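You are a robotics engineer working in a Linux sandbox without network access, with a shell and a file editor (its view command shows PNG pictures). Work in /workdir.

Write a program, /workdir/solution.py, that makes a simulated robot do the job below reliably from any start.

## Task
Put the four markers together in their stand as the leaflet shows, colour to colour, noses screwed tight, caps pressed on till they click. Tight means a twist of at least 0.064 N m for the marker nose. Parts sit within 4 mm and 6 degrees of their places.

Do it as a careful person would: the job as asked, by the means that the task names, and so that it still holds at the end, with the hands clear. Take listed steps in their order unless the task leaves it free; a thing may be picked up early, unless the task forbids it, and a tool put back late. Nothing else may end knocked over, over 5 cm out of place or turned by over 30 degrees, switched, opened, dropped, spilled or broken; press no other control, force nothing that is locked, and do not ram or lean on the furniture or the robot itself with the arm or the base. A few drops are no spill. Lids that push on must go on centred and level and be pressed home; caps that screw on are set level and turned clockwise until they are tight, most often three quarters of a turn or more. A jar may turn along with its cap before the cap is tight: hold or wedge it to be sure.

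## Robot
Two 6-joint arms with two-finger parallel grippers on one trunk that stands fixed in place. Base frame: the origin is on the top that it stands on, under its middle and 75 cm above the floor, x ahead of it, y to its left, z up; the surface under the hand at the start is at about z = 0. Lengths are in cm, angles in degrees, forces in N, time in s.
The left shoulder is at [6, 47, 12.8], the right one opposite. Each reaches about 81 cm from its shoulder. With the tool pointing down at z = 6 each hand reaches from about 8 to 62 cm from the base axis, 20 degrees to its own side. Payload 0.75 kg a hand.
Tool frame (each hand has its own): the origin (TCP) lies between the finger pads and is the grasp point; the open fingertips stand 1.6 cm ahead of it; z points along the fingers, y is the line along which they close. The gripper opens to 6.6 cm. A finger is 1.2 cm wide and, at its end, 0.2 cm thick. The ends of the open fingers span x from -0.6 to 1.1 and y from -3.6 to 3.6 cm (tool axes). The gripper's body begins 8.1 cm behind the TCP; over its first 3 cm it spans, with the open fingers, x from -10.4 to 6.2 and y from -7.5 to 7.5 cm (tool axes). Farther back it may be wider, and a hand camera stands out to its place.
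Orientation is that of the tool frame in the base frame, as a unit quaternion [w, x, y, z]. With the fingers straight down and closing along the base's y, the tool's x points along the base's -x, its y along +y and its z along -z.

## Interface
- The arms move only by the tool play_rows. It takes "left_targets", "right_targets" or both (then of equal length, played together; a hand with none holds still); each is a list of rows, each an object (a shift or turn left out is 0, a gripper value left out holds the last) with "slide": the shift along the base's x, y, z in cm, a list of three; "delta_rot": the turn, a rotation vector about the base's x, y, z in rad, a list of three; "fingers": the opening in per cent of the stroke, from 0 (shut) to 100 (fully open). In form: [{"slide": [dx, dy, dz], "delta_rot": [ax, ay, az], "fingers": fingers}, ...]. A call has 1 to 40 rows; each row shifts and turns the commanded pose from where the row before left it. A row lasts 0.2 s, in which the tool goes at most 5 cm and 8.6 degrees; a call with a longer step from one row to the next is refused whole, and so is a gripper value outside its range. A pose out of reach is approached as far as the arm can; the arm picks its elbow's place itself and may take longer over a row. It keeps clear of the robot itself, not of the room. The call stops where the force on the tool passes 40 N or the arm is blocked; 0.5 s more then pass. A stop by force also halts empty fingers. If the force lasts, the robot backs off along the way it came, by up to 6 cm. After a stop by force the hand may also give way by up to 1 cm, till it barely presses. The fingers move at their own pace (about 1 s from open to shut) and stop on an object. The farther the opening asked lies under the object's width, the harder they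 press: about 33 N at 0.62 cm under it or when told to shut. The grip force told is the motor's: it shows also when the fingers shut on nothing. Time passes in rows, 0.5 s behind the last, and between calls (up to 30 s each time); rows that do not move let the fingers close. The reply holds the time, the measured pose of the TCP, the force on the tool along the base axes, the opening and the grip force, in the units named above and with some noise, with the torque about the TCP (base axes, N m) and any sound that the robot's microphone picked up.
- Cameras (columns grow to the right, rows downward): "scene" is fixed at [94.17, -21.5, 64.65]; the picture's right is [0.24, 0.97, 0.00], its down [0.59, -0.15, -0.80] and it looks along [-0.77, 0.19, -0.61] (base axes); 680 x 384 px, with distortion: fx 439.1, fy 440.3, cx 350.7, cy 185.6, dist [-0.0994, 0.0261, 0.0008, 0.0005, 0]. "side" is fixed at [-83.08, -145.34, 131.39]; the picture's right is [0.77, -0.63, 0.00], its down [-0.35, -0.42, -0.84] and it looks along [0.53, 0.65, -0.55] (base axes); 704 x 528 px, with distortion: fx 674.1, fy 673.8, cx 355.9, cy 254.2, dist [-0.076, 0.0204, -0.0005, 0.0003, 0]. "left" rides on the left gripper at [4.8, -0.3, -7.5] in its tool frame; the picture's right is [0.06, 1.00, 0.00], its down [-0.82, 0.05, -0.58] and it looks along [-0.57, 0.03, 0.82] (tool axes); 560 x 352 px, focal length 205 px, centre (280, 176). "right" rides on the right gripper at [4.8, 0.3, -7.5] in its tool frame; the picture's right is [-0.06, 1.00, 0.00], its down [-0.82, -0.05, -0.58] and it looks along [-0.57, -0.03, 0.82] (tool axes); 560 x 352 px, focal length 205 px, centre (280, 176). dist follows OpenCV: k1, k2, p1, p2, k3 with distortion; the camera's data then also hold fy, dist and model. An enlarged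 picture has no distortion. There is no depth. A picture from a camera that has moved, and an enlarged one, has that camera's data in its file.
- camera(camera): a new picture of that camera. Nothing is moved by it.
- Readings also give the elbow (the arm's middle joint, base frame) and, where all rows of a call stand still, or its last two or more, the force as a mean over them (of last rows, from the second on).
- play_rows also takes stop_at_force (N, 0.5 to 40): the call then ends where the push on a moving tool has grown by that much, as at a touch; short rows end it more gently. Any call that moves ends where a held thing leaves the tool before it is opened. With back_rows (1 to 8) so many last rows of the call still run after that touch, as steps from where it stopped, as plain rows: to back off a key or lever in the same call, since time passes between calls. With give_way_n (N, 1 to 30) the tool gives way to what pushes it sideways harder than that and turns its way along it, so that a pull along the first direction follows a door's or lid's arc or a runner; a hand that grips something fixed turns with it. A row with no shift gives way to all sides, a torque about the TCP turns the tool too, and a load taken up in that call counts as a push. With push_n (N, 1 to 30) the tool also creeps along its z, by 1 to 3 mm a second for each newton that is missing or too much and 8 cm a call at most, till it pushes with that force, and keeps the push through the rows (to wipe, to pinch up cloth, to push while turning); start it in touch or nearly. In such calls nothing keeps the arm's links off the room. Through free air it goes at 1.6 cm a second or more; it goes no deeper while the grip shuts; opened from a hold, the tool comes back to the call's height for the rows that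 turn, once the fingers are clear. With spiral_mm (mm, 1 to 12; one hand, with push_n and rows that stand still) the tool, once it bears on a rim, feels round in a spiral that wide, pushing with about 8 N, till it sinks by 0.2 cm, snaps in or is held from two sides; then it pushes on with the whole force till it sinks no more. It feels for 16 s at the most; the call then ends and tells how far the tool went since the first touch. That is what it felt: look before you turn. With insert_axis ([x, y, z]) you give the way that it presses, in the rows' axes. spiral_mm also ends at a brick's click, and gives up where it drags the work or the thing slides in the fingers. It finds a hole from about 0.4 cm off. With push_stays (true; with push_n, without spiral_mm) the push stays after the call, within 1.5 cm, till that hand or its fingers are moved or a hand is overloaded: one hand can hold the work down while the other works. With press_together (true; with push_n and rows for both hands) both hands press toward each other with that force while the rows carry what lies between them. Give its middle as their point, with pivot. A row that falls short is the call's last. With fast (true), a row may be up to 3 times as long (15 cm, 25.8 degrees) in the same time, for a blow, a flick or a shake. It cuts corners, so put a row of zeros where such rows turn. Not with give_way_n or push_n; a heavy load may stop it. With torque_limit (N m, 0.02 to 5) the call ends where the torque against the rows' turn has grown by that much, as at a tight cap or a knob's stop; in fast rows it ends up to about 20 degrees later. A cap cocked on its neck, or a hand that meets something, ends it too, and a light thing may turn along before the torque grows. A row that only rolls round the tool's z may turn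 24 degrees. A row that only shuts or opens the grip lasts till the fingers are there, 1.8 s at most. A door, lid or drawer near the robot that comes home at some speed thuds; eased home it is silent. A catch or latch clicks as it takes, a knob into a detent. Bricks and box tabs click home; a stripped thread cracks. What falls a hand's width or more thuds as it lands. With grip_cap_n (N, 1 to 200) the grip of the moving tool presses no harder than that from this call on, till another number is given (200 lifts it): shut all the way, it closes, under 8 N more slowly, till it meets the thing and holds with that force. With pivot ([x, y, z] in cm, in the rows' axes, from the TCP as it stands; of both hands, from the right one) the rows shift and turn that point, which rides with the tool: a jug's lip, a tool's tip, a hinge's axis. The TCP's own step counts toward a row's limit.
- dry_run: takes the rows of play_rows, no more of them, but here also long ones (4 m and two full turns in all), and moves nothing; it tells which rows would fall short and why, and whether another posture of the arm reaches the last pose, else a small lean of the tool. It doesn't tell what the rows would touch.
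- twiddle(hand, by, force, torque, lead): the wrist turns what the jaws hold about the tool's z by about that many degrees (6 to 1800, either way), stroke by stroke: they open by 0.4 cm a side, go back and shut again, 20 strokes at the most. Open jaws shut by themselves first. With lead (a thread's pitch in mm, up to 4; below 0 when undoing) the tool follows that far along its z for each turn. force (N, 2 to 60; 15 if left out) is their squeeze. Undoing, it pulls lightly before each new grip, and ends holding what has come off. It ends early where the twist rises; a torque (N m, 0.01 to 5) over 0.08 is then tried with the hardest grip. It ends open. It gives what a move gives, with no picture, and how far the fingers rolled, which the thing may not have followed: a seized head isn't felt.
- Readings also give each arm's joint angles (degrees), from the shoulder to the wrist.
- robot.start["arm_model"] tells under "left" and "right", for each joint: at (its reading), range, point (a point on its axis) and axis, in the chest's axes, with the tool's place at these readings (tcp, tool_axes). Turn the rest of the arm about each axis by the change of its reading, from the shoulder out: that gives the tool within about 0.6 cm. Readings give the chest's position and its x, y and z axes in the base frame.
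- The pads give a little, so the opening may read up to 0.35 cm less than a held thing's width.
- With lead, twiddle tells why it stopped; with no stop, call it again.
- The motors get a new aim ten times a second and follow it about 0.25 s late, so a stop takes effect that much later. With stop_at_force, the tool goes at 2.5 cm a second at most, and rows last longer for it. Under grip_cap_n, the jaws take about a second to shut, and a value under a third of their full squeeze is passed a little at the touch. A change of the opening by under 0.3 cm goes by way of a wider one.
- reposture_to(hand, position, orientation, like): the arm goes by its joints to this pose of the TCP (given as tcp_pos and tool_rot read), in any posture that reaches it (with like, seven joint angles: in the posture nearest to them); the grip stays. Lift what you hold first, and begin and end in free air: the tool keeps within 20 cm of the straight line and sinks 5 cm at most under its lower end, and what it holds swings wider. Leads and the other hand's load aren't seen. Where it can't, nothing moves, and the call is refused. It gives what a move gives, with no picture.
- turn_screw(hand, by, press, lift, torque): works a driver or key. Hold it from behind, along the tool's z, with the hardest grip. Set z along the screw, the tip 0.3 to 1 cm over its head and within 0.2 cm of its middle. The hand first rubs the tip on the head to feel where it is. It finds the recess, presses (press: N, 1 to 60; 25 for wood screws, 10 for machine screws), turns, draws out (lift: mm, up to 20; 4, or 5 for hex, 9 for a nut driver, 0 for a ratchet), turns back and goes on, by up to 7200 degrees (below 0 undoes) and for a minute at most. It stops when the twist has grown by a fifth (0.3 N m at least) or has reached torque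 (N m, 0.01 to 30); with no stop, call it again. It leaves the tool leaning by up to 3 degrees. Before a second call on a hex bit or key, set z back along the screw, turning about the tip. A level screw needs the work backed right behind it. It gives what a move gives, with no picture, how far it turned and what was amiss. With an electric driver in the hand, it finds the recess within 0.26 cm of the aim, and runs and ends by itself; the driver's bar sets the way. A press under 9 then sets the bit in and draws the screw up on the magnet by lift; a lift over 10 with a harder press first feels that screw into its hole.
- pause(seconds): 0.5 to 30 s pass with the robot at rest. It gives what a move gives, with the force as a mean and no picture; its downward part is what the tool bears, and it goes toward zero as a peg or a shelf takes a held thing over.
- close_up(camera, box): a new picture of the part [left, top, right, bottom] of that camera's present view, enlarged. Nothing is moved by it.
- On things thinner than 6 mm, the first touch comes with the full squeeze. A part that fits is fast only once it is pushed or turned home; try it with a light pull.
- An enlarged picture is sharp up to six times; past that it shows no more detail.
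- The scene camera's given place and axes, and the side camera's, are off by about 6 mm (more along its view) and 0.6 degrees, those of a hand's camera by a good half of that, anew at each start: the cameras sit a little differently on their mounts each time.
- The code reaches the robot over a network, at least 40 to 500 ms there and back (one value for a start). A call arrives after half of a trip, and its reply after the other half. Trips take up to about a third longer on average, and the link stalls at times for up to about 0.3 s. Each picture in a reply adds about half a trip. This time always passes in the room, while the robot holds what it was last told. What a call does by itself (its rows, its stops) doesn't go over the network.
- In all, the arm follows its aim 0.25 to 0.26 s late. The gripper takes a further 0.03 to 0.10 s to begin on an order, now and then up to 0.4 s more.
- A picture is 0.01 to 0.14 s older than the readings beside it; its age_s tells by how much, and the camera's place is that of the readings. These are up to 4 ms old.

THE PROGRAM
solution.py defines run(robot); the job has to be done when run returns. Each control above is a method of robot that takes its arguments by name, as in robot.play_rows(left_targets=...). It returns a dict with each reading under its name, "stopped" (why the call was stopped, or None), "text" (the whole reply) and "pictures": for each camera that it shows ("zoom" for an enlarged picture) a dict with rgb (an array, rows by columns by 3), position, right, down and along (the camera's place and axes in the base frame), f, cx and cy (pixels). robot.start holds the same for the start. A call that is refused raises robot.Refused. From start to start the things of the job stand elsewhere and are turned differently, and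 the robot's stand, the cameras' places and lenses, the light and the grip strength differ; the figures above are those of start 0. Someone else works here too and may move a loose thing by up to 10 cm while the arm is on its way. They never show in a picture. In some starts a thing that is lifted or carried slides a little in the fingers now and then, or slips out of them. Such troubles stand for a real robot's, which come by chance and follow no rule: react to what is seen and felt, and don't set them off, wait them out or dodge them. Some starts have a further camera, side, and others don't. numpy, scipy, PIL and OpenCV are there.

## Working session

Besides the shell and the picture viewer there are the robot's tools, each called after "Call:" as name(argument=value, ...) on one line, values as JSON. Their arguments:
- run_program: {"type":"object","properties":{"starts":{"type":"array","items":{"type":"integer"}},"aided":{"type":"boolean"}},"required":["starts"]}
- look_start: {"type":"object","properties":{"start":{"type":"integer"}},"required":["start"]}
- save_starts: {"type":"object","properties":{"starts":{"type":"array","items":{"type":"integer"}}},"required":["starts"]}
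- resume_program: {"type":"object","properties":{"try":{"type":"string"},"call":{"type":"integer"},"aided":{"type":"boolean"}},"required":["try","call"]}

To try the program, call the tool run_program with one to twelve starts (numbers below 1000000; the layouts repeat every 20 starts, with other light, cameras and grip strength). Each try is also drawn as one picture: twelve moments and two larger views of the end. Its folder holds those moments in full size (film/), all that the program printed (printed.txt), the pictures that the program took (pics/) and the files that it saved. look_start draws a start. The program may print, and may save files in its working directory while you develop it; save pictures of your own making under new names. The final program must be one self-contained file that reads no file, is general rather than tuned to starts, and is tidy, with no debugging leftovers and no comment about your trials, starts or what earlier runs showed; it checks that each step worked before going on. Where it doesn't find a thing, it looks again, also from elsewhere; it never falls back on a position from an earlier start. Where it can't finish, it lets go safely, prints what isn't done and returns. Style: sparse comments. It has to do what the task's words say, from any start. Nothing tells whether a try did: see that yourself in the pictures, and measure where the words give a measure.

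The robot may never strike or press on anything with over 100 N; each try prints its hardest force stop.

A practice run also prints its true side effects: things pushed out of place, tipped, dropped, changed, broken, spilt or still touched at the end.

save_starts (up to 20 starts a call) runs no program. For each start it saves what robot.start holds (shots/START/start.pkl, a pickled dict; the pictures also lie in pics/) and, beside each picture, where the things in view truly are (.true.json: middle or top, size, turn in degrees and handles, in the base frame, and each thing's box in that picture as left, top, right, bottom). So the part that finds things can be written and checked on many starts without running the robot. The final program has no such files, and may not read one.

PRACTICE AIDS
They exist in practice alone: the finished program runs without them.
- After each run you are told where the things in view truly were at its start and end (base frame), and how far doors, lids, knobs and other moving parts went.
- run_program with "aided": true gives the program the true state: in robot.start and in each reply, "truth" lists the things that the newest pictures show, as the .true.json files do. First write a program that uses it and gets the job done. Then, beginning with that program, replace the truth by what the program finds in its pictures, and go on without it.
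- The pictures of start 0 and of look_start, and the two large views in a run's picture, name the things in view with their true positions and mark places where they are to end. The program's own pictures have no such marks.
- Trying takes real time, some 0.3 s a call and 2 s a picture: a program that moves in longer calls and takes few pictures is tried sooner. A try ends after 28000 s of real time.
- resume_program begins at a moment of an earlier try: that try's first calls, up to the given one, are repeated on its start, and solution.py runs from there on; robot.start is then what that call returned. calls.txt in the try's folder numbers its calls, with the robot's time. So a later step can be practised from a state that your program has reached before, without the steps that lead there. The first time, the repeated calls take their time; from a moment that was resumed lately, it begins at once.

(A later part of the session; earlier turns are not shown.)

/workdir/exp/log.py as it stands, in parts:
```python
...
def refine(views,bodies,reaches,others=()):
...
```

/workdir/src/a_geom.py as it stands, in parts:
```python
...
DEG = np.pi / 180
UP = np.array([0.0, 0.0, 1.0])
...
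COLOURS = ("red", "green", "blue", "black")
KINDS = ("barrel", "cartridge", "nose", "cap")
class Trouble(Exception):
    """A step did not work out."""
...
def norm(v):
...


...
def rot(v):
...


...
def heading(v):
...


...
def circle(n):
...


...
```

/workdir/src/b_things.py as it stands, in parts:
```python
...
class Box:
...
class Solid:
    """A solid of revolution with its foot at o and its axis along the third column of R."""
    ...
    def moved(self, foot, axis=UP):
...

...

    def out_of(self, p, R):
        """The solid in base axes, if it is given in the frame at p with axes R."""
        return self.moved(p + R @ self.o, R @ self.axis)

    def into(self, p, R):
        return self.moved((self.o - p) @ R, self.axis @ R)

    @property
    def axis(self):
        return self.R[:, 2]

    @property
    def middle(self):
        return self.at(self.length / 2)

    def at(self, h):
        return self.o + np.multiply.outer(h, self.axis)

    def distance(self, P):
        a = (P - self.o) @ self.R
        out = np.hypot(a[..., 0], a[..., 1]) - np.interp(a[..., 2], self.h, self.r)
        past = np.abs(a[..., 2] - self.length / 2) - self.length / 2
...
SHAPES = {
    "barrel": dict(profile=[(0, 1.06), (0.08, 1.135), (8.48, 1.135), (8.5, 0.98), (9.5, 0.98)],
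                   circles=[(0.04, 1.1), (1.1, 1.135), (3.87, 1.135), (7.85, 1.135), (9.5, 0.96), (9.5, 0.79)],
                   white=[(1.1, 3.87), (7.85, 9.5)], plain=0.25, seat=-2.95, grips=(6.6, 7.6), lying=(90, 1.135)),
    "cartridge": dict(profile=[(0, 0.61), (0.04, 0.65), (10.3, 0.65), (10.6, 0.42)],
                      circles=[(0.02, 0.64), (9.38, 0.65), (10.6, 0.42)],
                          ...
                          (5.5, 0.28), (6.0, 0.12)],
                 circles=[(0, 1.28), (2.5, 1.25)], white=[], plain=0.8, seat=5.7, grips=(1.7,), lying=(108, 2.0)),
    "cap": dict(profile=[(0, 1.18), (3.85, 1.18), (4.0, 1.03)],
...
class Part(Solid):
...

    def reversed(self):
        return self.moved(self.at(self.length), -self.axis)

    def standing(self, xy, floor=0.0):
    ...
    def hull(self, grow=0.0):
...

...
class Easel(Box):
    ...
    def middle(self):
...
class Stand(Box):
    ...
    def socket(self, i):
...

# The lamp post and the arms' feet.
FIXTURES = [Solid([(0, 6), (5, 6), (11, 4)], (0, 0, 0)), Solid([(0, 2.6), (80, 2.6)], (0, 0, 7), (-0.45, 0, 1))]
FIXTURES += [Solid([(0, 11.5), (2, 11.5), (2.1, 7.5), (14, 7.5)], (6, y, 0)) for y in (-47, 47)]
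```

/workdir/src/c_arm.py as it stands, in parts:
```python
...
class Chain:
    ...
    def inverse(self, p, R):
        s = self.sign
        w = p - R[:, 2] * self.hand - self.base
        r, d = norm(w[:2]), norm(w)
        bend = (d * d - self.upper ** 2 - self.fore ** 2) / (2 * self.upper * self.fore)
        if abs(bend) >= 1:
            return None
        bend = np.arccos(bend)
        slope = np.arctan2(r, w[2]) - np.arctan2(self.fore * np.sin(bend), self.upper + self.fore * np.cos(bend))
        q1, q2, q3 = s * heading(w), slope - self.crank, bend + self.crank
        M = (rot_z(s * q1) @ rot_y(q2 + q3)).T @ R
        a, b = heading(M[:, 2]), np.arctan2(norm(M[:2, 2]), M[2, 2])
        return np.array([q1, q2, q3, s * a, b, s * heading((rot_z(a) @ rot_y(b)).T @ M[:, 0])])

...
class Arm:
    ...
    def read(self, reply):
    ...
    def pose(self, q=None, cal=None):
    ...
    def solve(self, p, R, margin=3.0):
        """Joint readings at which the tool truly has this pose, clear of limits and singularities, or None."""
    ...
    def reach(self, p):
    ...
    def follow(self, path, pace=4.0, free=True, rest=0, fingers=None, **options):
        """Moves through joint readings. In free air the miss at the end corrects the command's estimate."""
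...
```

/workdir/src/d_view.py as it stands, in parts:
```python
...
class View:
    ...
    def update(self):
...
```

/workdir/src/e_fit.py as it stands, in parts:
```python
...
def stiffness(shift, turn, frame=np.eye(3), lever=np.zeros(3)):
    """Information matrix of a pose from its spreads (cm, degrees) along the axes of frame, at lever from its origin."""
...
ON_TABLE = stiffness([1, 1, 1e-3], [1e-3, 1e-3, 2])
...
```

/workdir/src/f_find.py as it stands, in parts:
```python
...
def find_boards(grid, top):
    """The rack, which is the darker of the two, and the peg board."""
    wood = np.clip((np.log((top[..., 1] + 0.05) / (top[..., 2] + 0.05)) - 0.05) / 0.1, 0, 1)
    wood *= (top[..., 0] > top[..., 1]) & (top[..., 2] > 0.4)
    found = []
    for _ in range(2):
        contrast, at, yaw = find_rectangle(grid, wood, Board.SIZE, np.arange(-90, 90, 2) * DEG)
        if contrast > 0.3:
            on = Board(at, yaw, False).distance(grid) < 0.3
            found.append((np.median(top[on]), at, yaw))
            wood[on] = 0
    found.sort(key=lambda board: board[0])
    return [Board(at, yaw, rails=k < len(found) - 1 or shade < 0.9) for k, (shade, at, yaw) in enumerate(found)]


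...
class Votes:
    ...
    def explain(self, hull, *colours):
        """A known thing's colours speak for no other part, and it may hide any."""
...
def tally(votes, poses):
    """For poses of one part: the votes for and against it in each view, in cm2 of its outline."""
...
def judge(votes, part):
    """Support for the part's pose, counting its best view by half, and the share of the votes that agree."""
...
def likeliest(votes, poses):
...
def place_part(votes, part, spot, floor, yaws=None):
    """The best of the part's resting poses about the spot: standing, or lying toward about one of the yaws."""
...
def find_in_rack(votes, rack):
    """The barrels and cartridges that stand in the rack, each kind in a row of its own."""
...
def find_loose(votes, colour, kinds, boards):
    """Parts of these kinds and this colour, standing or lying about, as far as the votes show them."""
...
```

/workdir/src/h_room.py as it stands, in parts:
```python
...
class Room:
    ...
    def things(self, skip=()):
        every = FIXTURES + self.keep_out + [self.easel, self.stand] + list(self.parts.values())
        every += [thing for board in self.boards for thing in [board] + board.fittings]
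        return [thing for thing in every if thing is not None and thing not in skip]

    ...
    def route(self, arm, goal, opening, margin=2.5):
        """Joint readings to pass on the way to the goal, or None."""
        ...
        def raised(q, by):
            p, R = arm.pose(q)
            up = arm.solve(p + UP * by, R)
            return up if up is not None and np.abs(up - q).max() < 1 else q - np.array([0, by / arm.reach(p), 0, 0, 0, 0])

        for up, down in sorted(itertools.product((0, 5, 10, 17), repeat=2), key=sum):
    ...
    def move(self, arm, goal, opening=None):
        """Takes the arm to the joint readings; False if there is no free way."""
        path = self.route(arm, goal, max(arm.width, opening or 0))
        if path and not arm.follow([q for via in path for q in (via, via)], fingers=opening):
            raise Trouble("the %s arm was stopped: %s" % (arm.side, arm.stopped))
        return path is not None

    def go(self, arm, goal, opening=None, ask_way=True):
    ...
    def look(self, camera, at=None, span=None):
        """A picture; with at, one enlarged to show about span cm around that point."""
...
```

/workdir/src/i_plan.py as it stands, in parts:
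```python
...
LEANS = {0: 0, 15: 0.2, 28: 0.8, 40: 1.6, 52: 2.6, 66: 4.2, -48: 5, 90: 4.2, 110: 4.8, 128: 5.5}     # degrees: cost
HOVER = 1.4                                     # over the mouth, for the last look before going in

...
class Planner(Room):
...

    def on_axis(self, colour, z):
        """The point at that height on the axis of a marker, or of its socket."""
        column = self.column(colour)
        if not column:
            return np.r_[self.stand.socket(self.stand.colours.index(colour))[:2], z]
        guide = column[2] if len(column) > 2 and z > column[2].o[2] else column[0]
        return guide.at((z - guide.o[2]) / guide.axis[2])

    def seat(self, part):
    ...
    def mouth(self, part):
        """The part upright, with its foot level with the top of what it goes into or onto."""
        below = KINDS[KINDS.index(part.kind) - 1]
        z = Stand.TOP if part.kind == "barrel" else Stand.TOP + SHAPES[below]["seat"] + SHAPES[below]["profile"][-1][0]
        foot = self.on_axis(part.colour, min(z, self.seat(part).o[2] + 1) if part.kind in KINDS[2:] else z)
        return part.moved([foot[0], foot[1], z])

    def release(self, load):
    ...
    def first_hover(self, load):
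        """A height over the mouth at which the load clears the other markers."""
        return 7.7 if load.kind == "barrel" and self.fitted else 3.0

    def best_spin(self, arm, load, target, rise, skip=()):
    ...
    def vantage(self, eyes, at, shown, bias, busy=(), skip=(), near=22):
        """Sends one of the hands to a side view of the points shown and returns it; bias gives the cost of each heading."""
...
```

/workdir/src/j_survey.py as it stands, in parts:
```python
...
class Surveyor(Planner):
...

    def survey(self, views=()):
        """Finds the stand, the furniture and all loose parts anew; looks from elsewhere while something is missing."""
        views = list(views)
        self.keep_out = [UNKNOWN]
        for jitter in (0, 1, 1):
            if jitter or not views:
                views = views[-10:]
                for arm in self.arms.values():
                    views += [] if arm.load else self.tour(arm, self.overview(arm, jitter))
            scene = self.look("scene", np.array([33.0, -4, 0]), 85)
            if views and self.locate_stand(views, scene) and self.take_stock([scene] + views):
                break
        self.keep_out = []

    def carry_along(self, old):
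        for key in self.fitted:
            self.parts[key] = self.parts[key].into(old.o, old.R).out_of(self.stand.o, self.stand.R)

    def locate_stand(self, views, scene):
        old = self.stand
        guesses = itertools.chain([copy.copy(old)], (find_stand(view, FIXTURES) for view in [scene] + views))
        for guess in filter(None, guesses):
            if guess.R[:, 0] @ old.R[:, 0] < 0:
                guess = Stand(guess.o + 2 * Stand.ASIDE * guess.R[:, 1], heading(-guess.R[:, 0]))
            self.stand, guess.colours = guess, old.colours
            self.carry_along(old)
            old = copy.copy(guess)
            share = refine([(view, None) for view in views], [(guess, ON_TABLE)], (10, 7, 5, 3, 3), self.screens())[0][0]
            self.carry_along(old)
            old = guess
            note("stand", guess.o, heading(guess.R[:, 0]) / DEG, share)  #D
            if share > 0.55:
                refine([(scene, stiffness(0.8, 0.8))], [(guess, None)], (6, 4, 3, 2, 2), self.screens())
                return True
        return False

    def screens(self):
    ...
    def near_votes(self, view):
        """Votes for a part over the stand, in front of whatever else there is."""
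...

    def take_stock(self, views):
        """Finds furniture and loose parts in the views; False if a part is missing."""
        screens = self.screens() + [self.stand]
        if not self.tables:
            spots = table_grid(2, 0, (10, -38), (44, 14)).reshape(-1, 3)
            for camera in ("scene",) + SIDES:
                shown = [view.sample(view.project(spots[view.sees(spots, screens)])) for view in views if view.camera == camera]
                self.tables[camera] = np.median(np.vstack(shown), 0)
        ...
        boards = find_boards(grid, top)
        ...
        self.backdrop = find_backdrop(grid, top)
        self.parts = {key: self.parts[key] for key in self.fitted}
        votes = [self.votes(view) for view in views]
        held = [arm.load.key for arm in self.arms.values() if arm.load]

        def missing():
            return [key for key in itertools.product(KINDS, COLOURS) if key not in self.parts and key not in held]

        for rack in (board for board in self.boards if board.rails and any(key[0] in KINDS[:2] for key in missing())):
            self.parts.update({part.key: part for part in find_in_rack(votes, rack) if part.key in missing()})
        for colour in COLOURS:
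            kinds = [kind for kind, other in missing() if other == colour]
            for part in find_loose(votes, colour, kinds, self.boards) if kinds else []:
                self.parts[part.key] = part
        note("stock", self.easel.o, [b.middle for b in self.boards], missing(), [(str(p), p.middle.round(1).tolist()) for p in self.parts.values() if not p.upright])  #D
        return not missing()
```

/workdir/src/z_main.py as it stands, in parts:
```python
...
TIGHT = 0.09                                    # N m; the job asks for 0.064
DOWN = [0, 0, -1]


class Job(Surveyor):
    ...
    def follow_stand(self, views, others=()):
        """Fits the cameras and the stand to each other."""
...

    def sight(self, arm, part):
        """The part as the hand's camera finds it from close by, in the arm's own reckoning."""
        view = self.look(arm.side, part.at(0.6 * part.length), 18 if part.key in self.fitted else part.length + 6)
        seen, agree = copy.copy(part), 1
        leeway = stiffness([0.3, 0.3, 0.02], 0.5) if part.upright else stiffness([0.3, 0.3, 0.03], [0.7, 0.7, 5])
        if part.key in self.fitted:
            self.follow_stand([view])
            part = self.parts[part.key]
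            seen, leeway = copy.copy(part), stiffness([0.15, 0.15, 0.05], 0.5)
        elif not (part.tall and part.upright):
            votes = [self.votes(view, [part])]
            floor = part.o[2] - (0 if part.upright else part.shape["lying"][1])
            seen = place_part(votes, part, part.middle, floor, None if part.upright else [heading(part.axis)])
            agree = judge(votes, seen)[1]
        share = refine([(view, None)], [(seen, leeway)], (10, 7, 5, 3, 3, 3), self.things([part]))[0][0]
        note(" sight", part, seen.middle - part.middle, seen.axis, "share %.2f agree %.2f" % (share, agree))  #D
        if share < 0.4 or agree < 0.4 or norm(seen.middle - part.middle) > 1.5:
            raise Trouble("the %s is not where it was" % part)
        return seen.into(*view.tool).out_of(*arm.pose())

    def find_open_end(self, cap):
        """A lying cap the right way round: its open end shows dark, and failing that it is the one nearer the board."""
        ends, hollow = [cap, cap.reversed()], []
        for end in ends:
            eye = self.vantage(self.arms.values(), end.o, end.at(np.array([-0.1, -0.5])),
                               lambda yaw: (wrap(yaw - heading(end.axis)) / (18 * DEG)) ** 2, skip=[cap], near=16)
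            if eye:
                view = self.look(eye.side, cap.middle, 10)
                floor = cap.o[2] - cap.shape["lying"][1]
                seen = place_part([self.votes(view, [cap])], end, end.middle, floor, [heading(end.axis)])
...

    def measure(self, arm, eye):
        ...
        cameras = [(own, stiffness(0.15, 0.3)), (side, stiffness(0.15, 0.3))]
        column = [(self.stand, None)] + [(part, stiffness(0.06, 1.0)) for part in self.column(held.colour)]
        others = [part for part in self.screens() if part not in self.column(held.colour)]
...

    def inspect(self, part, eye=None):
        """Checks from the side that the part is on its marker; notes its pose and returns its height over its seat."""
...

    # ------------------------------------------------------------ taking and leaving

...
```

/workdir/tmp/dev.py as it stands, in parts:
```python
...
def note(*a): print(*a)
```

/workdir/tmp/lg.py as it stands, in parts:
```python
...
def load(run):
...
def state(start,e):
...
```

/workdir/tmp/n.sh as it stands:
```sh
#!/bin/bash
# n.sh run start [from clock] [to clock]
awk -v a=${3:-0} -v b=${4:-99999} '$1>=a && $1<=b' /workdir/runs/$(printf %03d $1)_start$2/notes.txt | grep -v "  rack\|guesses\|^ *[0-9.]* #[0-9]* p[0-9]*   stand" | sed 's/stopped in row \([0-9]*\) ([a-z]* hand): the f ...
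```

```bash
cd /workdir && tmp/n.sh 18 200 | awk '/pick .* nose/{f=1} f{print; n++} n>95{exit}'
```

```text
 622.8 #333 p90 pick green nose [ 28.99 -20.09 3.8 ] right lean 0 spin 45
 626.9 #335 p91 sight green nose [-0.07 -0.06 -0. ] [-0.01 -0.01 1. ] share 0.79 agree 0.93
 635.2 #339 p91 at grip [ 0.07 0.05 -0.09]
 637.9 #341 p91 insert green nose [27.42 -7.01 11.7 ] spin 300
 648.1 #346 p93 align [0.83 0.99 0.84 0.84] agree 0.96 slid [ 0.08 0.01 -0.1 ] tilt [-0.23 0.81] miss [ 0.07 -0.02 2.91] tool [0.1 0.03 0.03]
 651.7 #349 p95 align [0.81 0.98 0.86 0.57] agree 0.94 slid [ 0.03 -0.01 0.02] tilt [ 0.55 -0.68] miss [-0.06 0.18 1.38] tool [0.1 0.01 0.06]
 656.5 #352 p95 over [ 0.18 -0.15 -3.59]
 658.8 #353 p95 enter [0.32 0.45 5.82] None [0.8, 0.5, 2.0]
 663.2 #355 p95 sink short 0.50 STOP3 False [-0.7, -2.3, -2.5]
 666.0 #358 p96 inspect green nose [-0.03 0. 0.6 ] [0.5 0.03] share 0.86 agree 0.99
 666.0 #358 p96 screw green nose right lean 0 211.7089275657644 -88.2910724342356
 671.3 #360 p97 sight green nose [-0.04 -0.05 0.03] [0.01 0.01 1. ] share 0.92 agree 1.00
 679.4 #364 p97 at grip [ 0.15 0.17 -0.25]
 690.9 #369 p97 stroke 8 300 of 300 False w 2.43 [ 0.01 0.1 -0.32] 
 707.8 #376 p97 stroke 8 300 of 300 False w 2.46 [-0.04 0.04 -0.47] 
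 724.9 #383 p97 stroke 8 299 of 300 False w 2.50 [ 0.02 0.24 -0.45] 
 743.0 #390 p97 stroke 8 300 of 300 False w 2.42 [-0.02 -0.02 -0.19] 
 758.5 #397 p97 stroke 8 120 of 120 False w 2.41 [ 0.1 0.12 -0.03] 
 770.1 #404 p97 stroke 16 13 of 100 True w 2.40 [ 0.01 0.35 -0.03] stopped in row 3 (right hand): the torque grew by the amount
 778.7 #410 p97 stroke 16 28 of 100 True w 2.40 [ 0.01 0.35 -0.69] stopped in row 6 (right hand): the torque grew by the amount
 785.5 #415 p98 inspect green nose [-0.08 0.03 -0. ] [-0.15 -0.26] share 0.83 agree 1.00
 785.5 #415 p98 pick blue nose [46.19 -9.14 3. ] right lean 0 spin 180
 793.5 #417 p99 sight blue nose [ 0.06 0.05 -0. ] [ 0.01 -0. 1. ] share 0.84 agree 0.99
 801.7 #421 p99 at grip [ 0.04 -0.19 -0.07]
 804.3 #423 p99 insert blue nose [28. -0.69 11.7 ] spin 195
 816.3 #428 p101 align [0.92 0.98 0.77 0.95] agree 0.99 slid [-0.01 0.01 -0.06] tilt [ 1.2 -0.01] miss [ 0.28 -0.16 3.18] tool [-0.09 -0.02 -0.02]
 819.8 #431 p103 align [0.9 1. 0.84 0.93] agree 0.98 slid [ 0.01 0. -0.01] tilt [ 0.22 -0.15] miss [-0.08 0.03 1.31] tool [-0.05 0.03 -0.04]
 825.4 #435 p103 over [-0.11 0.02 -3.31]
 827.7 #436 p103 enter [0.82 1.34 7.12] None [4.3, 7.2, 0.6]
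 831.4 #438 p103 sink short 0.60 STOP3 False [-2.2, -5.1, -1.3]
 835.1 #441 p104 inspect blue nose [-0.14 -0.03 0.37] [-0.88 -0.45] share 0.44 agree 0.92
 835.1 #441 p104 screw blue nose left lean 0 84.75963106412964 -215.24036893587038
 844.7 #444 p105 sight blue nose [ 0.02 -0.25 -0. ] [-0.02 -0. 1. ] share 0.62 agree 1.00
 852.7 #448 p105 at grip [ 0.16 -0.03 0. ]
 868.1 #454 p105 stroke 8 299 of 300 False w 2.49 [ 0.22 -0.09 -0.14] 
 884.0 #461 p105 stroke 8 299 of 300 False w 2.38 [ 0.35 -0.05 -0.55] 
 899.8 #468 p105 stroke 8 293 of 293 False w 2.39 [ 0.22 -0.02 -0.3 ] 
 912.7 #475 p105 stroke 8 120 of 120 False w 2.40 [0.08 0.08 0.05] 
 926.9 #482 p105 stroke 16 99 of 100 False w 2.44 [ 0.13 -0.31 -0.32] 
 941.3 #489 p105 stroke 16 100 of 100 False w 2.42 [ 0.12 -0.25 -0.91] 
 957.0 #496 p105 stroke 16 100 of 100 False w 2.42 [ 0.12 -0.17 -0.64] 
 969.4 #503 p105 stroke 16 50 of 100 True w 2.42 [ 0.32 -0.22 -0.03] stopped in row 10 (left hand): the torque grew by the amount
 980.1 #510 p105 stroke 16 22 of 100 True w 2.43 [ 0.4 -0.14 -0.58] stopped in row 5 (left hand): the torque grew by the amount 
 986.9 #515 p106 inspect blue nose [-0.01 -0.01 0.04] [-0.19 0.29] share 0.83 agree 0.96
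 986.9 #515 p106 pick red nose [19.14 8.45 3. ] left lean 0 spin 195
 992.3 #517 p107 sight red nose [-0.07 0.06 0. ] [ 0. -0. 1.] share 0.87 agree 0.97
 997.0 #519 p107 at grip [-0.03 -0.18 0.01]
 999.4 #521 p107 insert red nose [28.13 6.09 11.7 ] spin 225
1008.2 #526 p109 align [0.67 1. 0.76 0.83] agree 0.98 slid [-0.17 -0.08 -0.05] tilt [ 0.71 -0.66] miss [-0.17 0.01 2.72] tool [0.19 0.08 0.02]
1011.7 #529 p111 align [0.85 0.99 0.84 0.96] agree 0.99 slid [ 0.15 0.12 -0.04] tilt [-0.51 2.02] miss [ 0. -0.04 1.62] tool [ 0.06 -0.04 0.02]
1015.1 #532 p113 align [0.82 0.98 0.83 0.9 ] agree 0.98 slid [-0.03 -0.02 0.01] tilt [-0.02 -0.32] miss [ 0.01 -0.02 1.32] tool [ 0.04 -0.01 0.02]
1019.8 #535 p113 over [-0.37 0.98 -2.33]
1023.1 #538 p113 over [ 0.43 -0.01 -1.35]
1025.0 #539 p113 enter [ 0.32 -0.15 4.22] None [0.8, -1.3, 2.9]
1029.6 #541 p113 sink short 0.40 STOP3 False [0.3, 0.6, -2.9]
1032.5 #544 p114 inspect red nose [0.04 0.04 0.65] [ 0.54 -0.48] share 0.83 agree 0.99
1032.5 #544 p114 screw red nose left lean 0 88.65128364514588 -211.34871635485413
1040.0 #547 p115 sight red nose [-0.07 0.04 0. ] [ 0. -0. 1.] share 0.86 agree 1.00
1044.6 #549 p115 at grip [ 0.09 -0.02 -0.09]
1057.7 #555 p115 stroke 8 300 of 300 False w 2.45 [ 0.03 -0.1 -0.05] 
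1073.5 #562 p115 stroke 8 299 of 300 False w 2.39 [ 0.13 -0.07 -0.38] 
1089.7 #569 p115 stroke 8 299 of 300 False w 2.46 [-0.12 -0.01 -0.46] 
1106.5 #576 p115 stroke 8 299 of 300 False w 2.50 [ 0.11 -0.18 -0.59] 
1120.8 #583 p115 stroke 8 119 of 120 False w 2.39 [ 0.03 -0.22 -0.63] 
1132.0 #590 p115 stroke 16 16 of 100 True w 2.40 [ 0.13 -0.23 -0.35] stopped in row 4 (left hand): the torque grew by the amount 
1142.9 #597 p115 stroke 16 38 of 100 True w 2.42 [ 0.29 -0.48 -0.7 ] stopped in row 8 (left hand): the torque grew by the amount 
1149.4 #602 p116 inspect red nose [ 0.03 -0.01 0.05] [-0.32 0.25] share 0.83 agree 0.98
1149.4 #602 p116 pick black nose [ 19.75 -22.74 3. ] right lean 28 spin 180
1156.4 #604 p117 sight black nose [ 0.02 -0.03 0. ] [0. 0. 1.] share 0.80 agree 0.98
1162.8 #607 p117 at grip [ 0.16 -0.01 -0.05]
1165.5 #609 p117 insert black nose [28.9 12.92 11.7 ] spin 60
1179.6 #615 p119 align [0.8 0.99 0.79 0.96] agree 0.99 slid [ 0.02 0.01 -0.04] tilt [0.36 0.68] miss [0.11 0.03 2.63] tool [-0.09 0.04 0.06]
1183.5 #618 p121 align [0.81 0.99 0.82 0.96] agree 0.99 slid [-0.01 0. 0.02] tilt [-0.33 0.23] miss [-0.03 0.05 1.22] tool [-0.09 0.06 0.14]
1188.3 #621 p121 over [ 0.65 1.22 -3.16]
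1191.7 #624 p121 over [ 0.7 1.57 -3.1 ]
1196.0 #628 p121 over [ 0.58 0.33 -2.93]
1197.9 #629 p121 enter [ 0.42 -0.24 2.39] STOP6 [2.2, 7.6, 1.1]
1201.0 #633 p123 align [0.81 1. 0.84 0.87] agree 0.99 slid [-0.01 -0. 0.01] tilt [-0.05 -0.3 ] miss [ 0.06 -0.02 1.6 ] tool [-0.08 0.04 0.15]
1207.7 #638 p123 over [-0.06 0.41 1.39]
1209.3 #639 p123 enter [-0.28 -0.07 4.31] None [2.8, 8.4, 1.0]
1212.8 #641 p123 sink short 0.86 STOP2 False [-1.9, -5.8, -1.7]
1217.8 #646 p125 align [0.8 1. 0.81 0.87] agree 0.98 slid [ 0. 0. -0.01] tilt [-0.19 -0.08] miss [-0.11 0.05 1.52] tool [-0.11 0.04 0.13]
1223.5 #650 p125 over [-0.56 0.62 -2.28]
1227.8 #654 p125 over [-0.29 0.09 -2.17]
1230.0 #655 p125 enter [0.12 0.59 7.67] None [2.9, 9.0, -0.1]
1234.5 #657 p125 sink short 0.50 STOP2 False [-1.4, -6.5, -1.8]
1237.8 #660 p126 inspect black nose [0.05 0.07 0.61] [-0.48 0.5 ] share 0.82 agree 0.97
1237.8 #660 p126 screw black nose left lean 0 93.52672155608123 -206.4732784439188
1245.7 #663 p127 sight black nose [-0.01 -0.04 0.02] [-0. 0. 1.] share 0.90 agree 1.00
1253.8 #667 p127 at grip [ 0.01 0.05 -0.18]
1267.0 #673 p127 stroke 8 300 of 300 False w 2.50 [-0.07 -0. -0.4 ] 
1282.7 #680 p127 stroke 8 300 of 300 False w 2.39 [-0.02 -0.09 -0.33] 
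1299.6 #687 p127 stroke 8 300 of 300 False w 2.40 [ 0.13 -0.16 -0.48] 
1315.5 #694 p127 stroke 8 299 of 300 False w 2.48 [-0.12 -0.04 -0.4 ] 
1329.5 #701 p127 stroke 8 119 of 120 False w 2.41 [-0.05 -0.28 -0.42] 
1341.4 #708 p127 stroke 16 26 of 100 True w 2.39 [-0.02 -0.13 -0.45] stopped in row 6 (left hand): the torque grew by the amount 
```

```bash
cd /workdir && cp -r src src_018 && python3 - <<'EOF'
import re
def sub(f, a, b):
    s=open(f).read(); assert s.count(a)==1,(f,a,s.count(a)); open(f,'w').write(s.replace(a,b))
B='src/b_things.py'
sub(B,'seat=-2.95','seat=-2.88')
sub(B,'seat=5.7,','seat=5.74,')
sub(B,'''# The lamp post and the arms' feet.
FIXTURES = [Solid([(0, 6), (5, 6), (11, 4)], (0, 0, 0)), Solid([(0, 2.6), (80, 2.6)], (0, 0, 7), (-0.45, 0, 1))]
FIXTURES += [Solid([(0, 11.5), (2, 11.5), (2.1, 7.5), (14, 7.5)], (6, y, 0)) for y in (-47, 47)]
''','''# The lamp post and the arms' feet; and the end of the table beyond the work area, which is left alone.
FIXTURES = [Solid([(0, 6), (5, 6), (11, 4)], (0, 0, 0)), Solid([(0, 2.6), (80, 2.6)], (0, 0, 7), (-0.45, 0, 1))]
FIXTURES += [Solid([(0, 11.5), (2, 11.5), (2.1, 7.5), (14, 7.5)], (6, y, 0)) for y in (-47, 47)]
TABLE_END = Box([45, 71, 0], np.eye(3), [28, 27, 13])
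''')
sub(B,'''    def reversed(self):
        return self.moved(self.at(self.length), -self.axis)
''','''    @property
    def askew(self):
        return self.axis[2] < np.cos(4 * DEG)

    def reversed(self):
        return self.moved(self.at(self.length), -self.axis)
''')
C='src/c_arm.py'
sub(C,'''        if abs(bend) >= 1:
            return None''','''        if abs(bend) >= 1 or r < 9:
            return None''')
H='src/h_room.py'
sub(H,'every = FIXTURES + self.keep_out + [self.easel, self.stand]','every = FIXTURES + self.keep_out + [TABLE_END, self.easel, self.stand]')
sub(H,'''            up = arm.solve(p + UP * by, R)
            return up if up is not None and np.abs(up - q).max() < 1 else q - np.array([0, by / arm.reach(p), 0, 0, 0, 0])
''','''            ups = arm.solve(p + UP * by, R), arm.solve(*arm.pose(q - np.array([0, by / arm.reach(p), 0, 0, 0, 0])), margin=0)
            return next((up for up in ups if up is not None and np.abs(up - q).max() < 1), q)
''')
sub(H,'''        path = self.route(arm, goal, max(arm.width, opening or 0))
        if path and not arm.follow([q for via in path for q in (via, via)], fingers=opening):
            raise Trouble("the %s arm was stopped: %s" % (arm.side, arm.stopped))
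        return path is not None
''','''        for _ in range(2):
            path = self.route(arm, goal, max(arm.width, opening or 0))
            if path is None or arm.follow([q for via in path for q in (via, via)], fingers=opening):
                return path is not None
            if arm.stopped != "out of reach":
                break
        raise Trouble("the %s arm was stopped: %s" % (arm.side, arm.stopped))
''')
I='src/i_plan.py'
sub(I,'''    def on_axis(self, colour, z):
        """The point at that height on the axis of a marker, or of its socket."""
        column = self.column(colour)
        if not column:
            return np.r_[self.stand.socket(self.stand.colours.index(colour))[:2], z]
        guide = column[2] if len(column) > 2 and z > column[2].o[2] else column[0]
        return guide.at((z - guide.o[2]) / guide.axis[2])
''','''    def socket(self, colour):
        return self.stand.socket(self.stand.colours.index(colour))

    def square_up(self):
        """Puts the fitted parts where the stand holds them."""
        for key in self.fitted:
            part = self.parts[key]
            z = Stand.TOP + part.shape["seat"] if part.tall else part.o[2]
            self.parts[key] = part.moved([*self.socket(part.colour)[:2], z], part.axis if part.askew else UP)

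    def on_axis(self, colour, z):
        """The point at that height on the axis of a marker, or of its socket."""
        column = self.column(colour)
        if not column:
            return np.r_[self.socket(colour)[:2], z]
        guide = column[2] if len(column) > 2 and z > column[2].o[2] and not column[2].askew else column[0]
        return guide.at((z - guide.o[2]) / guide.axis[2])
''')
sub(I,'''        """The part upright, with its foot level with the top of what it goes into or onto."""
        below = KINDS[KINDS.index(part.kind) - 1]
        z = Stand.TOP if part.kind == "barrel" else Stand.TOP + SHAPES[below]["seat"] + SHAPES[below]["profile"][-1][0]
        foot = self.on_axis(part.colour, min(z, self.seat(part).o[2] + 1) if part.kind in KINDS[2:] else z)
        return part.moved([foot[0], foot[1], z])
''','''        """The part upright, with its foot level with the top of what it goes into or onto."""
        below = SHAPES["nose" if part.kind == "cap" else "barrel"]
        z = Stand.TOP if part.kind == "barrel" else Stand.TOP + below["seat"] + below["profile"][-1][0]
        return part.moved([*self.on_axis(part.colour, min(z, 13))[:2], z])
''')
sub(I,'''        return 7.7 if load.kind == "barrel" and self.fitted else 3.0
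''','''        return {"barrel": 7.7 if self.fitted else 3.0, "nose": 5.5}.get(load.kind, 3.0)
''')
sub(I,'HOVER = 1.4  ','HOVER = 1.5  ')
J='src/j_survey.py'
sub(J,'''    def carry_along(self, old):
        for key in self.fitted:
            self.parts[key] = self.parts[key].into(old.o, old.R).out_of(self.stand.o, self.stand.R)

''','')
sub(J,'''            self.stand, guess.colours = guess, old.colours
            self.carry_along(old)
            old = copy.copy(guess)
            share = refine([(view, None) for view in views], [(guess, ON_TABLE)], (10, 7, 5, 3, 3), self.screens())[0][0]
            self.carry_along(old)
            old = guess
            note("stand", guess.o, heading(guess.R[:, 0]) / DEG, share)  #D
            if share > 0.55:
                refine([(scene, stiffness(0.8, 0.8))], [(guess, None)], (6, 4, 3, 2, 2), self.screens())
                return True
        return False
''','''            self.stand, guess.colours = guess, old.colours
            self.square_up()
            share = refine([(view, None) for view in views], [(guess, ON_TABLE)], (10, 7, 5, 3, 3), self.screens())[0][0]
            note("stand", guess.o, heading(guess.R[:, 0]) / DEG, share)  #D
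            self.stand = guess if share > 0.55 else old
            self.square_up()
            if self.stand is guess:
                refine([(scene, stiffness(0.8, 0.8))], [(guess, None)], (6, 4, 3, 2, 2), self.screens())
                return True
        return False
''')
sub(J,'''    def survey(self, views=()):''','''    def survey(self, views=(), doubted=None):''')
sub(J,'self.take_stock([scene] + views):','self.take_stock([scene] + views, doubted):')
sub(J,'''    def take_stock(self, views):
        """Finds furniture and loose parts in the views; False if a part is missing."""''','''    def missing(self):
        held = [arm.load.key for arm in self.arms.values() if arm.load]
        return [key for key in itertools.product(KINDS, COLOURS) if key not in self.parts and key not in held]

    def confirm(self, votes, parts):
        """Takes those of the missing parts to be where they were last seen, against which the votes do not speak."""
        for part in parts:
            pro, contra = tally(votes, [part])
            if part.key in self.missing() and contra.sum() <= 0.4 * pro.sum():
                self.parts[part.key] = part
                for vote in votes:
                    vote.explain(part.hull(0.3), part.colour)

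    def take_stock(self, views, doubted=None):
        """Finds furniture and loose parts in the views; False if a part is missing."""''')
sub(J,'''        self.parts = {key: self.parts[key] for key in self.fitted}
        votes = [self.votes(view) for view in views]
        held = [arm.load.key for arm in self.arms.values() if arm.load]

        def missing():
            return [key for key in itertools.product(KINDS, COLOURS) if key not in self.parts and key not in held]

        for rack in (board for board in self.boards if board.rails and any(key[0] in KINDS[:2] for key in missing())):
            self.parts.update({part.key: part for part in find_in_rack(votes, rack) if part.key in missing()})
        for colour in COLOURS:
            kinds = [kind for kind, other in missing() if other == colour]
            for part in find_loose(votes, colour, kinds, self.boards) if kinds else []:
                self.parts[part.key] = part
        note("stock", self.easel.o, [b.middle for b in self.boards], missing(), [(str(p), p.middle.round(1).tolist()) for p in self.parts.values() if not p.upright])  #D
        return not missing()
''','''        before = [self.parts.pop(key) for key in list(self.parts) if key not in self.fitted]
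        votes = [self.votes(view) for view in views]
        for rack in (board for board in self.boards if board.rails and any(key[0] in KINDS[:2] for key in self.missing())):
            self.parts.update({part.key: part for part in find_in_rack(votes, rack) if part.key in self.missing()})
        self.confirm(votes, [part for part in before if part.key != doubted])
        for colour in COLOURS:
            kinds = [kind for kind, other in self.missing() if other == colour]
            for part in find_loose(votes, colour, kinds, self.boards) if kinds else []:
                self.parts[part.key] = part
        self.confirm(votes, before)
        note("stock", self.easel.o, [b.middle for b in self.boards], self.missing(), [(str(p), p.middle.round(1).tolist()) for p in self.parts.values() if p not in before and (before or not p.upright)])  #D
        return not self.missing()
''')
EOF
grep -n "carry_along" -r src tmp/*.py | head; cat tmp/dev.py | head -50
```

```text
src/z_main.py:29:        self.carry_along(old)
tmp/sim.py:46:                s.events.remove(('stand',s.npick));old=copy.copy(s.true.stand);s.true.stand.o=old.o+[-2,3,0];s.true.stand.R=rot_z(.1)@old.R;s.true.carry_along(old);print('   SIM stand moved')
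import pickle,types,glob,sys,time,json,os
sys.path.insert(0,'/workdir/tmp')
from mont import mont
for f in sorted(glob.glob('/workdir/src/[a-z]_*.py')): exec(compile(open(f).read(),f,'exec'))
np.set_printoptions(precision=2,suppress=True,linewidth=190)
def draw(view,bodies,scale=1,col=(0,255,255),gain=1.0,things=()):
    im=cv2.resize(np.clip(view.img[...,::-1]*gain,0,255).astype(np.uint8),None,fx=scale,fy=scale,interpolation=cv2.INTER_CUBIC)
    for b in bodies:
        P=b.outline(view.C)[0];uv=view.project(P);ok=view.inside(uv);P,uv=P[ok],uv[ok]
        if not len(P): continue
        fm=~view.sees(P,[o for o in list(bodies)+list(things) if o is not b])
        for u,m in zip(uv,fm):
            u=tuple(int(x) for x in ((u+.5)*scale-.5).round())
            if scale>1.5: cv2.circle(im,u,1,(255,0,255) if m else col,-1)
            else: im[u[1],u[0]]=(255,0,255) if m else col
    return im
def truths(s):
    seen={}
    for f in glob.glob(f'/workdir/shots/{s%20}/pics/*.true.json'):
        for t in json.load(open(f))['things']: seen[(t['name'],tuple(t['centre']))]=t
    return list(seen.values())
class Stub:
    class Refused(Exception): pass
    def __init__(s,start): s.start=start
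def unpack(e):
    p=dict(e['pic']);p['rgb']=cv2.imdecode(p['rgb'],1);return p
def setarms(j,e,cal=True):
    for k,a in j.arms.items():
        d=e['arms'][k];a.q=d['q'].copy();a.width=d['width']
        if cal: a.cal=d['cal'].copy()
        a.load=d['load'] and Part(*d['load'])
def survey(n,run='017'):
    start,log=pickle.load(open(f'/workdir/runs/{run}_start{n}/log.pkl','rb'))
    j=Room(Stub(start));V=[]
    for e in log:
        setarms(j,e);V.append(View(unpack(e),j.arms,e['cam']))
    f=f'/workdir/tmp/cal_{run}_{n}.pkl'
    if os.path.exists(f):
        cl,cr,o,R=pickle.load(open(f,'rb'));j.arms['left'].cal=cl;j.arms['right'].cal=cr;j.stand=Stand(o,heading(R[:,0]))
    else:
        j.stand=st=find_stand(V[0],FIXTURES) or find_stand(V[1],FIXTURES)
        for spread in(8,1):
            S=[sight_stand(v,st,spread) for v in V[2:]];S=[x for x in S if x]
            calibrate(j.arms,st,S)
            for v in V:v.update()
        pickle.dump((j.arms['left'].cal,j.arms['right'].cal,st.o,st.R),open(f,'wb'))
    for v in V:v.update()
    j.truth=start['truth']
    return j,V
STARTS=[100,101,103,104,106,108,110,112,114,117,118,119]
```

```bash
cd /workdir && python3 - <<'EOF'
def sub(f, a, b):
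    s=open(f).read(); assert s.count(a)==1,(f,a,s.count(a)); open(f,'w').write(s.replace(a,b))
def between(f,a,b,new):
    s=open(f).read(); i=s.index(a); j=s.index(b,i); open(f,'w').write(s[:i]+new+s[j:])
Z='src/z_main.py'
sub(Z,'''DOWN = [0, 0, -1]
''','''DOWN = [0, 0, -1]
IN_SOCKET = stiffness([0.07, 0.07, 0.02], 0.1)
''')
sub(Z,'''        self.carry_along(old)
''','''        self.square_up()
''')
between(Z,'    def sight(self','    def find_open_end','''    def sight(self, arm, part):
        """The part as the hand's camera finds it from close by, in the arm's own reckoning."""
        view = self.look(arm.side, part.at(0.6 * part.length), 18 if part.key in self.fitted else part.length + 6)
        seen = self.sight_fitted(view, part.key) if part.key in self.fitted else self.sight_loose(view, part)
        return seen.into(*view.tool).out_of(*arm.pose())

    def sight_fitted(self, view, key):
        self.follow_stand([view])
        part = self.parts[key]
        seen = part.moved(part.o)
        share = refine([(view, None)], [(seen, IN_SOCKET)], (7, 5, 3, 3), self.things([part]))[0][0]
        note(" sight", part, seen.middle - part.middle, "share %.2f" % share)  #D
        return seen if share > 0.7 and not part.askew else part.moved(part.o)

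    def sight_loose(self, view, part):
        seen, agree = copy.copy(part), 1
        leeway = stiffness([0.3, 0.3, 0.02], 0.5) if part.upright else stiffness([0.3, 0.3, 0.03], [0.7, 0.7, 5])
        if not (part.tall and part.upright):
            votes = [self.votes(view, [part])]
            floor = part.o[2] - (0 if part.upright else part.shape["lying"][1])
            seen = place_part(votes, part, part.middle, floor, None if part.upright else [heading(part.axis)])
            agree = judge(votes, seen)[1]
        share = refine([(view, None)], [(seen, leeway)], (10, 7, 5, 3, 3, 3), self.things([part]))[0][0]
        note(" sight", part, seen.middle - part.middle, seen.axis, "share %.2f agree %.2f" % (share, agree))  #D
        if share < 0.4 or agree < 0.4 or norm(seen.middle - part.middle) > 1.5:
            raise Trouble("the %s is not where it was" % part)
        return seen

''')
sub(Z,'[(part, stiffness(0.06, 1.0)) for part in self.column(held.colour)]','[(part, IN_SOCKET) for part in self.column(held.colour)]')
between(Z,'    def inspect(self','    # ------------------------------------------------------------ taking and leaving','''    def inspect(self, key, eye=None):
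        """Checks from the side that the part is on its marker; notes its pose and returns its height over its seat."""
        part = self.parts.setdefault(key, self.seat(Part(*key)))
        top, favoured = part.at(part.length)[2], self.random.uniform(0, 2 * np.pi)
        middle = self.on_axis(part.colour, top / 2 + 1)
        try:
            eye = eye or self.vantage(self.arms.values(), middle, part.at(np.linspace(0.3, 1, 4) * part.length),
                                      lambda yaw: 0.3 * self.tries[key] * np.cos(yaw - favoured),
                                      skip=self.column(part.colour) + [part, self.stand])
        finally:
            self.fitted.discard(key)
            del self.parts[key]
        if eye is None:
            raise Trouble("no hand can look at the %s" % part)
        view = self.look(eye.side, middle, top + 6)
        self.follow_stand([view], [part])
        share, seen = self.match_fitted(view, self.seat(part))
        if share < 0.55:
            raise Trouble("the %s is not on its marker" % part)
        height = seen.o[2] - self.seat(part).o[2]
        self.parts[key] = seen
        self.fitted.add(key)
        return height

    def match_fitted(self, view, seat):
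        """The share of the outline matched and the pose of a part that is at its seat, above it, or cocked on a rim."""
        def fit(guess, turn):
            leeway = stiffness([0.06 * turn, 0.06 * turn, 0.25], turn)
            return refine([(view, None)], [(guess, leeway)], (8, 6, 4, 3, 3), self.screens() + [self.stand])[0][0], guess

        votes = [self.near_votes(view)]
        straight = [seat.raised(dz) for dz in ([0] if seat.kind == "cartridge" else np.arange(-0.3, 2.5, 0.1))]
        fits = [fit(straight[likeliest(votes, straight)], 1.0)]
        for tilt in np.array([7, 14, 21]) * DEG if fits[0][0] < 0.7 and not seat.tall else []:
            cocked = [seat.moved(seat.o + dz * UP, rot(tilt * hinge) @ UP) for hinge in circle(12) for dz in (0.5, 0.8, 1.1)]
            fits.append(fit(cocked[likeliest(votes, cocked)], 3.0))
        note(" inspect", seat, [("%.2f %.2f" % (share, judge(votes, seen)[1]), (seen.o - seat.o).round(2).tolist(), (seen.axis[:2] / DEG).round(1).tolist()) for share, seen in fits])  #D
        return max(fits, key=lambda option: option[0])

''')
EOF
cat > tmp/e1.py <<'EOF'
from lg import *
import re
def note(*a): OUT.append(' '.join(map(str,a)))
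import dev; dev.note=note
for r in sys.argv[1:]:
    start,log=load(r);L=open('/workdir/runs/%03d_start%s/notes.txt'%(int(r.split(':')[0]),r.split(':')[1])).read().split('\n')
    for l in L:
        m=re.search(r' p(\d+)  inspect (\w+) (\w+) .*share (\S+)',l)
        if not m: continue
        i=int(m[1]);key=(m[3],m[2]);e=log[i];j=state(start,e);v=view(j,e);OUT=[]
        j.fitted.discard(key);j.parts.pop(key,None);j.square_up()
        j.follow_stand([v],[j.seat(Part(*key))]);OUT=[]
        s,seen=j.match_fitted(v,j.seat(Part(*key)));o=OUT[-1] if s<.75 or len(OUT[-1])>100 else '%s %.2f z %.2f'%(seen,s,seen.o[2]-j.seat(seen).o[2])
        a=''
        if key[0]!='cap':
            j.parts[key]=seen;j.fitted.add(key);nk=(KINDS[KINDS.index(key[0])+1],key[1]);s2,z=j.match_fitted(v,j.seat(Part(*nk)));a='| absent %s %.2f agree %.2f'%(nk[0],s2,judge([j.near_votes(v)],z)[1])
        if key[0]=='barrel':
            j.parts.pop(key);j.fitted.discard(key)
            for c in COLOURS:
                if ('barrel',c) not in j.fitted and c!=key[1]: a+=' empty %.2f'%j.match_fitted(v,j.seat(Part('barrel',c)))[0]
        print(r,i,m[4],o,a)
EOF
cd tmp && timeout 500 python3 e1.py 18:200 18:202 18:205 18:207
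```

```text
18:200 25 0.87 green barrel 0.89 z -0.11 | absent cartridge 0.33 agree 0.00 empty 0.40 empty 0.25 empty 0.00
18:200 31 0.79 blue barrel 0.83 z -0.10 | absent cartridge 0.24 agree 0.00 empty 0.33 empty 0.58
18:200 37 0.94 red barrel 0.94 z -0.11 | absent cartridge 0.42 agree 0.00 empty 0.50
18:200 43 0.90 black barrel 0.91 z -0.10 | absent cartridge 0.40 agree 0.00
18:200 56 0.85 green cartridge 0.81 z -0.07 | absent nose 0.43 agree 0.00
18:200 62 0.91 blue cartridge 0.93 z -0.02 | absent nose 0.34 agree 0.00
18:200 70 0.87 red cartridge 0.76 z -0.01 | absent nose 0.13 agree 0.00
18:200 90 0.96 black cartridge 0.96 z 0.01 | absent nose 0.21 agree 0.07
18:200 96 0.86 green nose 0.83 z 0.56 | absent cap 0.47 agree 0.00
18:200 98 0.83 green nose 0.85 z -0.03 | absent cap 0.47 agree 0.00
18:200 104 0.44  inspect blue nose [('0.48 0.93', [-0.13, -0.02, 0.33], [-0.8, -0.6]), ('0.80 0.98', [-0.19, 0.07, 0.99], [-2.2, -4.4]), ('0.89 0.97', [-0.09, -0.11, 0.64], [-0.7, -12.1]), ('0.91 0.96', [-0.08, -0.11, 0.5], [1.0, -18.6])] | absent cap 0.43 agree 0.00
18:200 106 0.83 blue nose 0.83 z -0.01 | absent cap 0.32 agree 0.00
18:200 114 0.83 red nose 0.85 z 0.64 | absent cap 0.20 agree 0.00
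18:200 116 0.83 red nose 0.85 z -0.00 | absent cap 0.41 agree 0.00
18:200 126 0.82 black nose 0.82 z 0.58 | absent cap 0.25 agree 0.00
18:200 128 0.82 black nose 0.82 z -0.01 | absent cap 0.30 agree 0.05
18:200 136 0.95  inspect green cap [('0.35 1.00', [-0.03, 0.03, 2.04], [-0.0, 0.1]), ('0.61 1.00', [0.05, 0.23, 0.67], [-2.0, -4.2]), ('0.82 0.99', [-0.04, 0.11, 0.25], [6.4, 9.4]), ('0.67 1.00', [0.07, 0.29, 0.28], [-9.0, -17.5])] 
18:200 142 0.91 blue cap 0.91 z -0.03 
18:200 148 0.87 red cap 0.84 z 0.03 
18:200 154 0.90 black cap 0.89 z 0.08 
18:202 25 0.87 black barrel 0.85 z -0.09 | absent cartridge 0.16 agree 0.00 empty 0.36 empty 0.33 empty 0.53
18:202 31 0.80 red barrel 0.84 z -0.09 | absent cartridge 0.45 agree 0.00 empty 0.35 empty 0.21
18:202 37 0.74  inspect blue barrel [('0.73 0.88', [0.03, -0.0, -0.07], [-0.2, 0.2])] | absent cartridge 0.27 agree 0.00 empty 0.22
18:202 43 0.88 green barrel 0.89 z -0.10 | absent cartridge 0.55 agree 0.00
18:202 49 0.91 black cartridge 0.89 z 0.01 | absent nose 0.35 agree 0.01
18:202 55 0.98 red cartridge 0.98 z 0.00 | absent nose 0.42 agree 0.03
18:202 61 1.00 blue cartridge 0.96 z 0.07 | absent nose 0.28 agree 0.00
18:202 67 0.92 green cartridge 0.89 z 0.06 | absent nose 0.27 agree 0.00
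18:202 73 0.80 black nose 0.80 z 0.53 | absent cap 0.27 agree 0.00
18:202 75 0.82 black nose 0.82 z -0.04 | absent cap 0.33 agree 0.00
18:202 81 0.81 red nose 0.82 z 0.63 | absent cap 0.47 agree 0.13
18:202 83 0.82 red nose 0.85 z -0.09 | absent cap 0.36 agree 0.00
18:202 89 0.29  inspect blue nose [('0.33 0.68', [-0.05, -0.1, -0.01], [-0.4, -0.9]), ('0.83 0.99', [-0.07, -0.21, 0.47], [-4.3, -7.4]), ('0.86 0.98', [-0.1, -0.18, 0.39], [1.7, -11.7]), ('0.84 0.98', [-0.13, -0.16, 0.41], [2.0, -12.0])] | absent cap 0.38 agree 0.00
18:202 160 0.81 green nose 0.82 z 0.50 | absent cap 0.42 agree 0.00
18:202 162 0.81 green nose 0.81 z 0.06 | absent cap 0.67 agree 0.00
18:202 272 0.90 black cap 0.86 z 0.13 
18:202 278 0.49 red cap 0.91 z 0.07 
18:202 280 0.85 red cap 0.82 z 0.03 
18:202 286 0.88 green cap 0.90 z -0.04 
18:205 25 0.89 black barrel 0.88 z -0.09 | absent cartridge 0.32 agree 0.00 empty 0.25 empty 0.00 empty 0.16
18:205 31 0.80 red barrel 0.81 z -0.14 | absent cartridge 0.50 agree 0.00 empty 0.08 empty 0.18
18:205 37 0.94 blue barrel 0.93 z -0.11 | absent cartridge 0.72 agree 0.00 empty 0.19
18:205 45 0.89 green barrel 0.89 z -0.10 | absent cartridge 0.67 agree 0.00
18:205 51 0.87 black cartridge 0.87 z -0.01 | absent nose 0.39 agree 0.16
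18:205 57 0.87 red cartridge 0.87 z -0.02 | absent nose 0.46 agree 0.00
18:205 63 0.85 blue cartridge 0.83 z -0.05 | absent nose 0.43 agree 0.00
18:205 69 0.77 green cartridge 0.75 z 0.07 | absent nose 0.37 agree 0.00
18:205 75 0.81 black nose 0.80 z 0.62 | absent cap 0.48 agree 0.00
18:205 77 0.81 black nose 0.81 z -0.12 | absent cap 0.40 agree 0.00
18:205 83 0.82 red nose 0.81 z 0.60 | absent cap 0.37 agree 0.00
18:205 85 0.80 red nose 0.83 z -0.12 | absent cap 0.40 agree 0.00
18:205 91 0.27  inspect blue nose [('0.31 0.57', [-0.07, -0.06, 0.21], [-0.5, -0.6]), ('0.50 0.85', [0.03, -0.22, 0.42], [-6.9, -4.3]), ('0.85 0.96', [0.01, -0.16, 0.44], [-8.3, -13.5]), ('0.85 0.97', [-0.22, 0.02, 0.85], [-12.8, -6.4])] | absent cap 0.31 agree 0.00
18:205 175 0.78 green nose 0.80 z 0.60 | absent cap 0.44 agree 0.00
18:205 177 0.82 green nose 0.81 z -0.07 | absent cap 0.48 agree 0.00
18:205 287 0.84 black cap 0.85 z 0.05 
18:205 293 0.65  inspect red cap [('0.63 1.00', [-0.01, 0.02, 0.75], [0.0, 0.2]), ('0.68 1.00', [-0.1, 0.02, 0.53], [7.6, -0.1]), ('0.70 1.00', [-0.11, 0.02, 0.31], [12.8, -0.1]), ('0.67 1.00', [-0.06, 0.02, 0.42], [19.4, -0.1])] 
18:205 295 0.89 red cap 0.88 z 0.15 
18:205 301 0.80 green cap 0.81 z 0.05 
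18:207 33 0.84  inspect green barrel [('0.63 0.82', [-0.03, 0.05, 0.79], [-0.8, 0.1])] | absent cartridge 0.59 agree 0.00 empty 0.27 empty 0.25 empty 0.00
18:207 39 0.84 blue barrel 0.85 z -0.08 | absent cartridge 0.60 agree 0.00 empty 0.20 empty 0.50
18:207 45 0.90 red barrel 0.92 z -0.12 | absent cartridge 0.56 agree 0.00 empty 0.26
18:207 51 0.82 black barrel 0.83 z -0.09 | absent cartridge 0.56 agree 0.00
18:207 67 0.92 green cartridge 0.92 z 0.07 | absent nose 0.40 agree 0.00
18:207 176 1.00 red cartridge 1.00 z 0.05 | absent nose 0.27 agree 0.00
18:207 182 0.93 black cartridge 0.93 z -0.05 | absent nose 0.37 agree 0.00
18:207 190 0.91 blue cartridge 0.89 z 0.04 | absent nose 0.41 agree 0.00
18:207 210 0.83 green nose 0.80 z 0.63 | absent cap 0.30 agree 0.00
18:207 212 0.82 green nose 0.87 z -0.02 | absent cap 0.45 agree 0.00
18:207 218 0.84 blue nose 0.85 z 0.57 | absent cap 0.27 agree 0.22
18:207 220 0.82 blue nose 0.82 z -0.04 | absent cap 0.36 agree 0.00
18:207 226 0.86 red nose 0.86 z 0.62 | absent cap 0.46 agree 0.00
18:207 228 0.85 red nose 0.85 z 0.04 | absent cap 0.43 agree 0.00
18:207 234 0.70 black nose 0.82 z 0.58 | absent cap 0.45 agree 0.00
18:207 236 0.83 black nose 0.83 z 0.03 | absent cap 0.39 agree 0.00
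18:207 242 0.93 green cap 0.92 z 0.04 
18:207 248 0.60  inspect blue cap [('0.44 1.00', [0.07, -0.04, 1.73], [0.1, -0.1]), ('0.54 0.99', [0.09, 0.0, 1.0], [-2.3, -4.1]), ('0.58 0.99', [0.09, -0.0, 0.99], [-6.5, -11.1]), ('0.70 0.99', [0.08, -0.01, 0.23], [-8.7, -14.9])] 
18:207 250 0.72  inspect blue cap [('0.63 1.00', [0.04, -0.03, 0.63], [0.5, -0.3]), ('0.72 1.00', [0.02, -0.06, 1.0], [2.6, 3.1]), ('0.59 1.00', [0.08, 0.05, 0.86], [-5.7, -12.4]), ('0.69 1.00', [0.09, 0.08, 0.87], [-8.5, -17.0])] 
18:207 256 0.95 red cap 0.95 z 0.01 
18:207 262 0.86 black cap 0.85 z 0.01 
```

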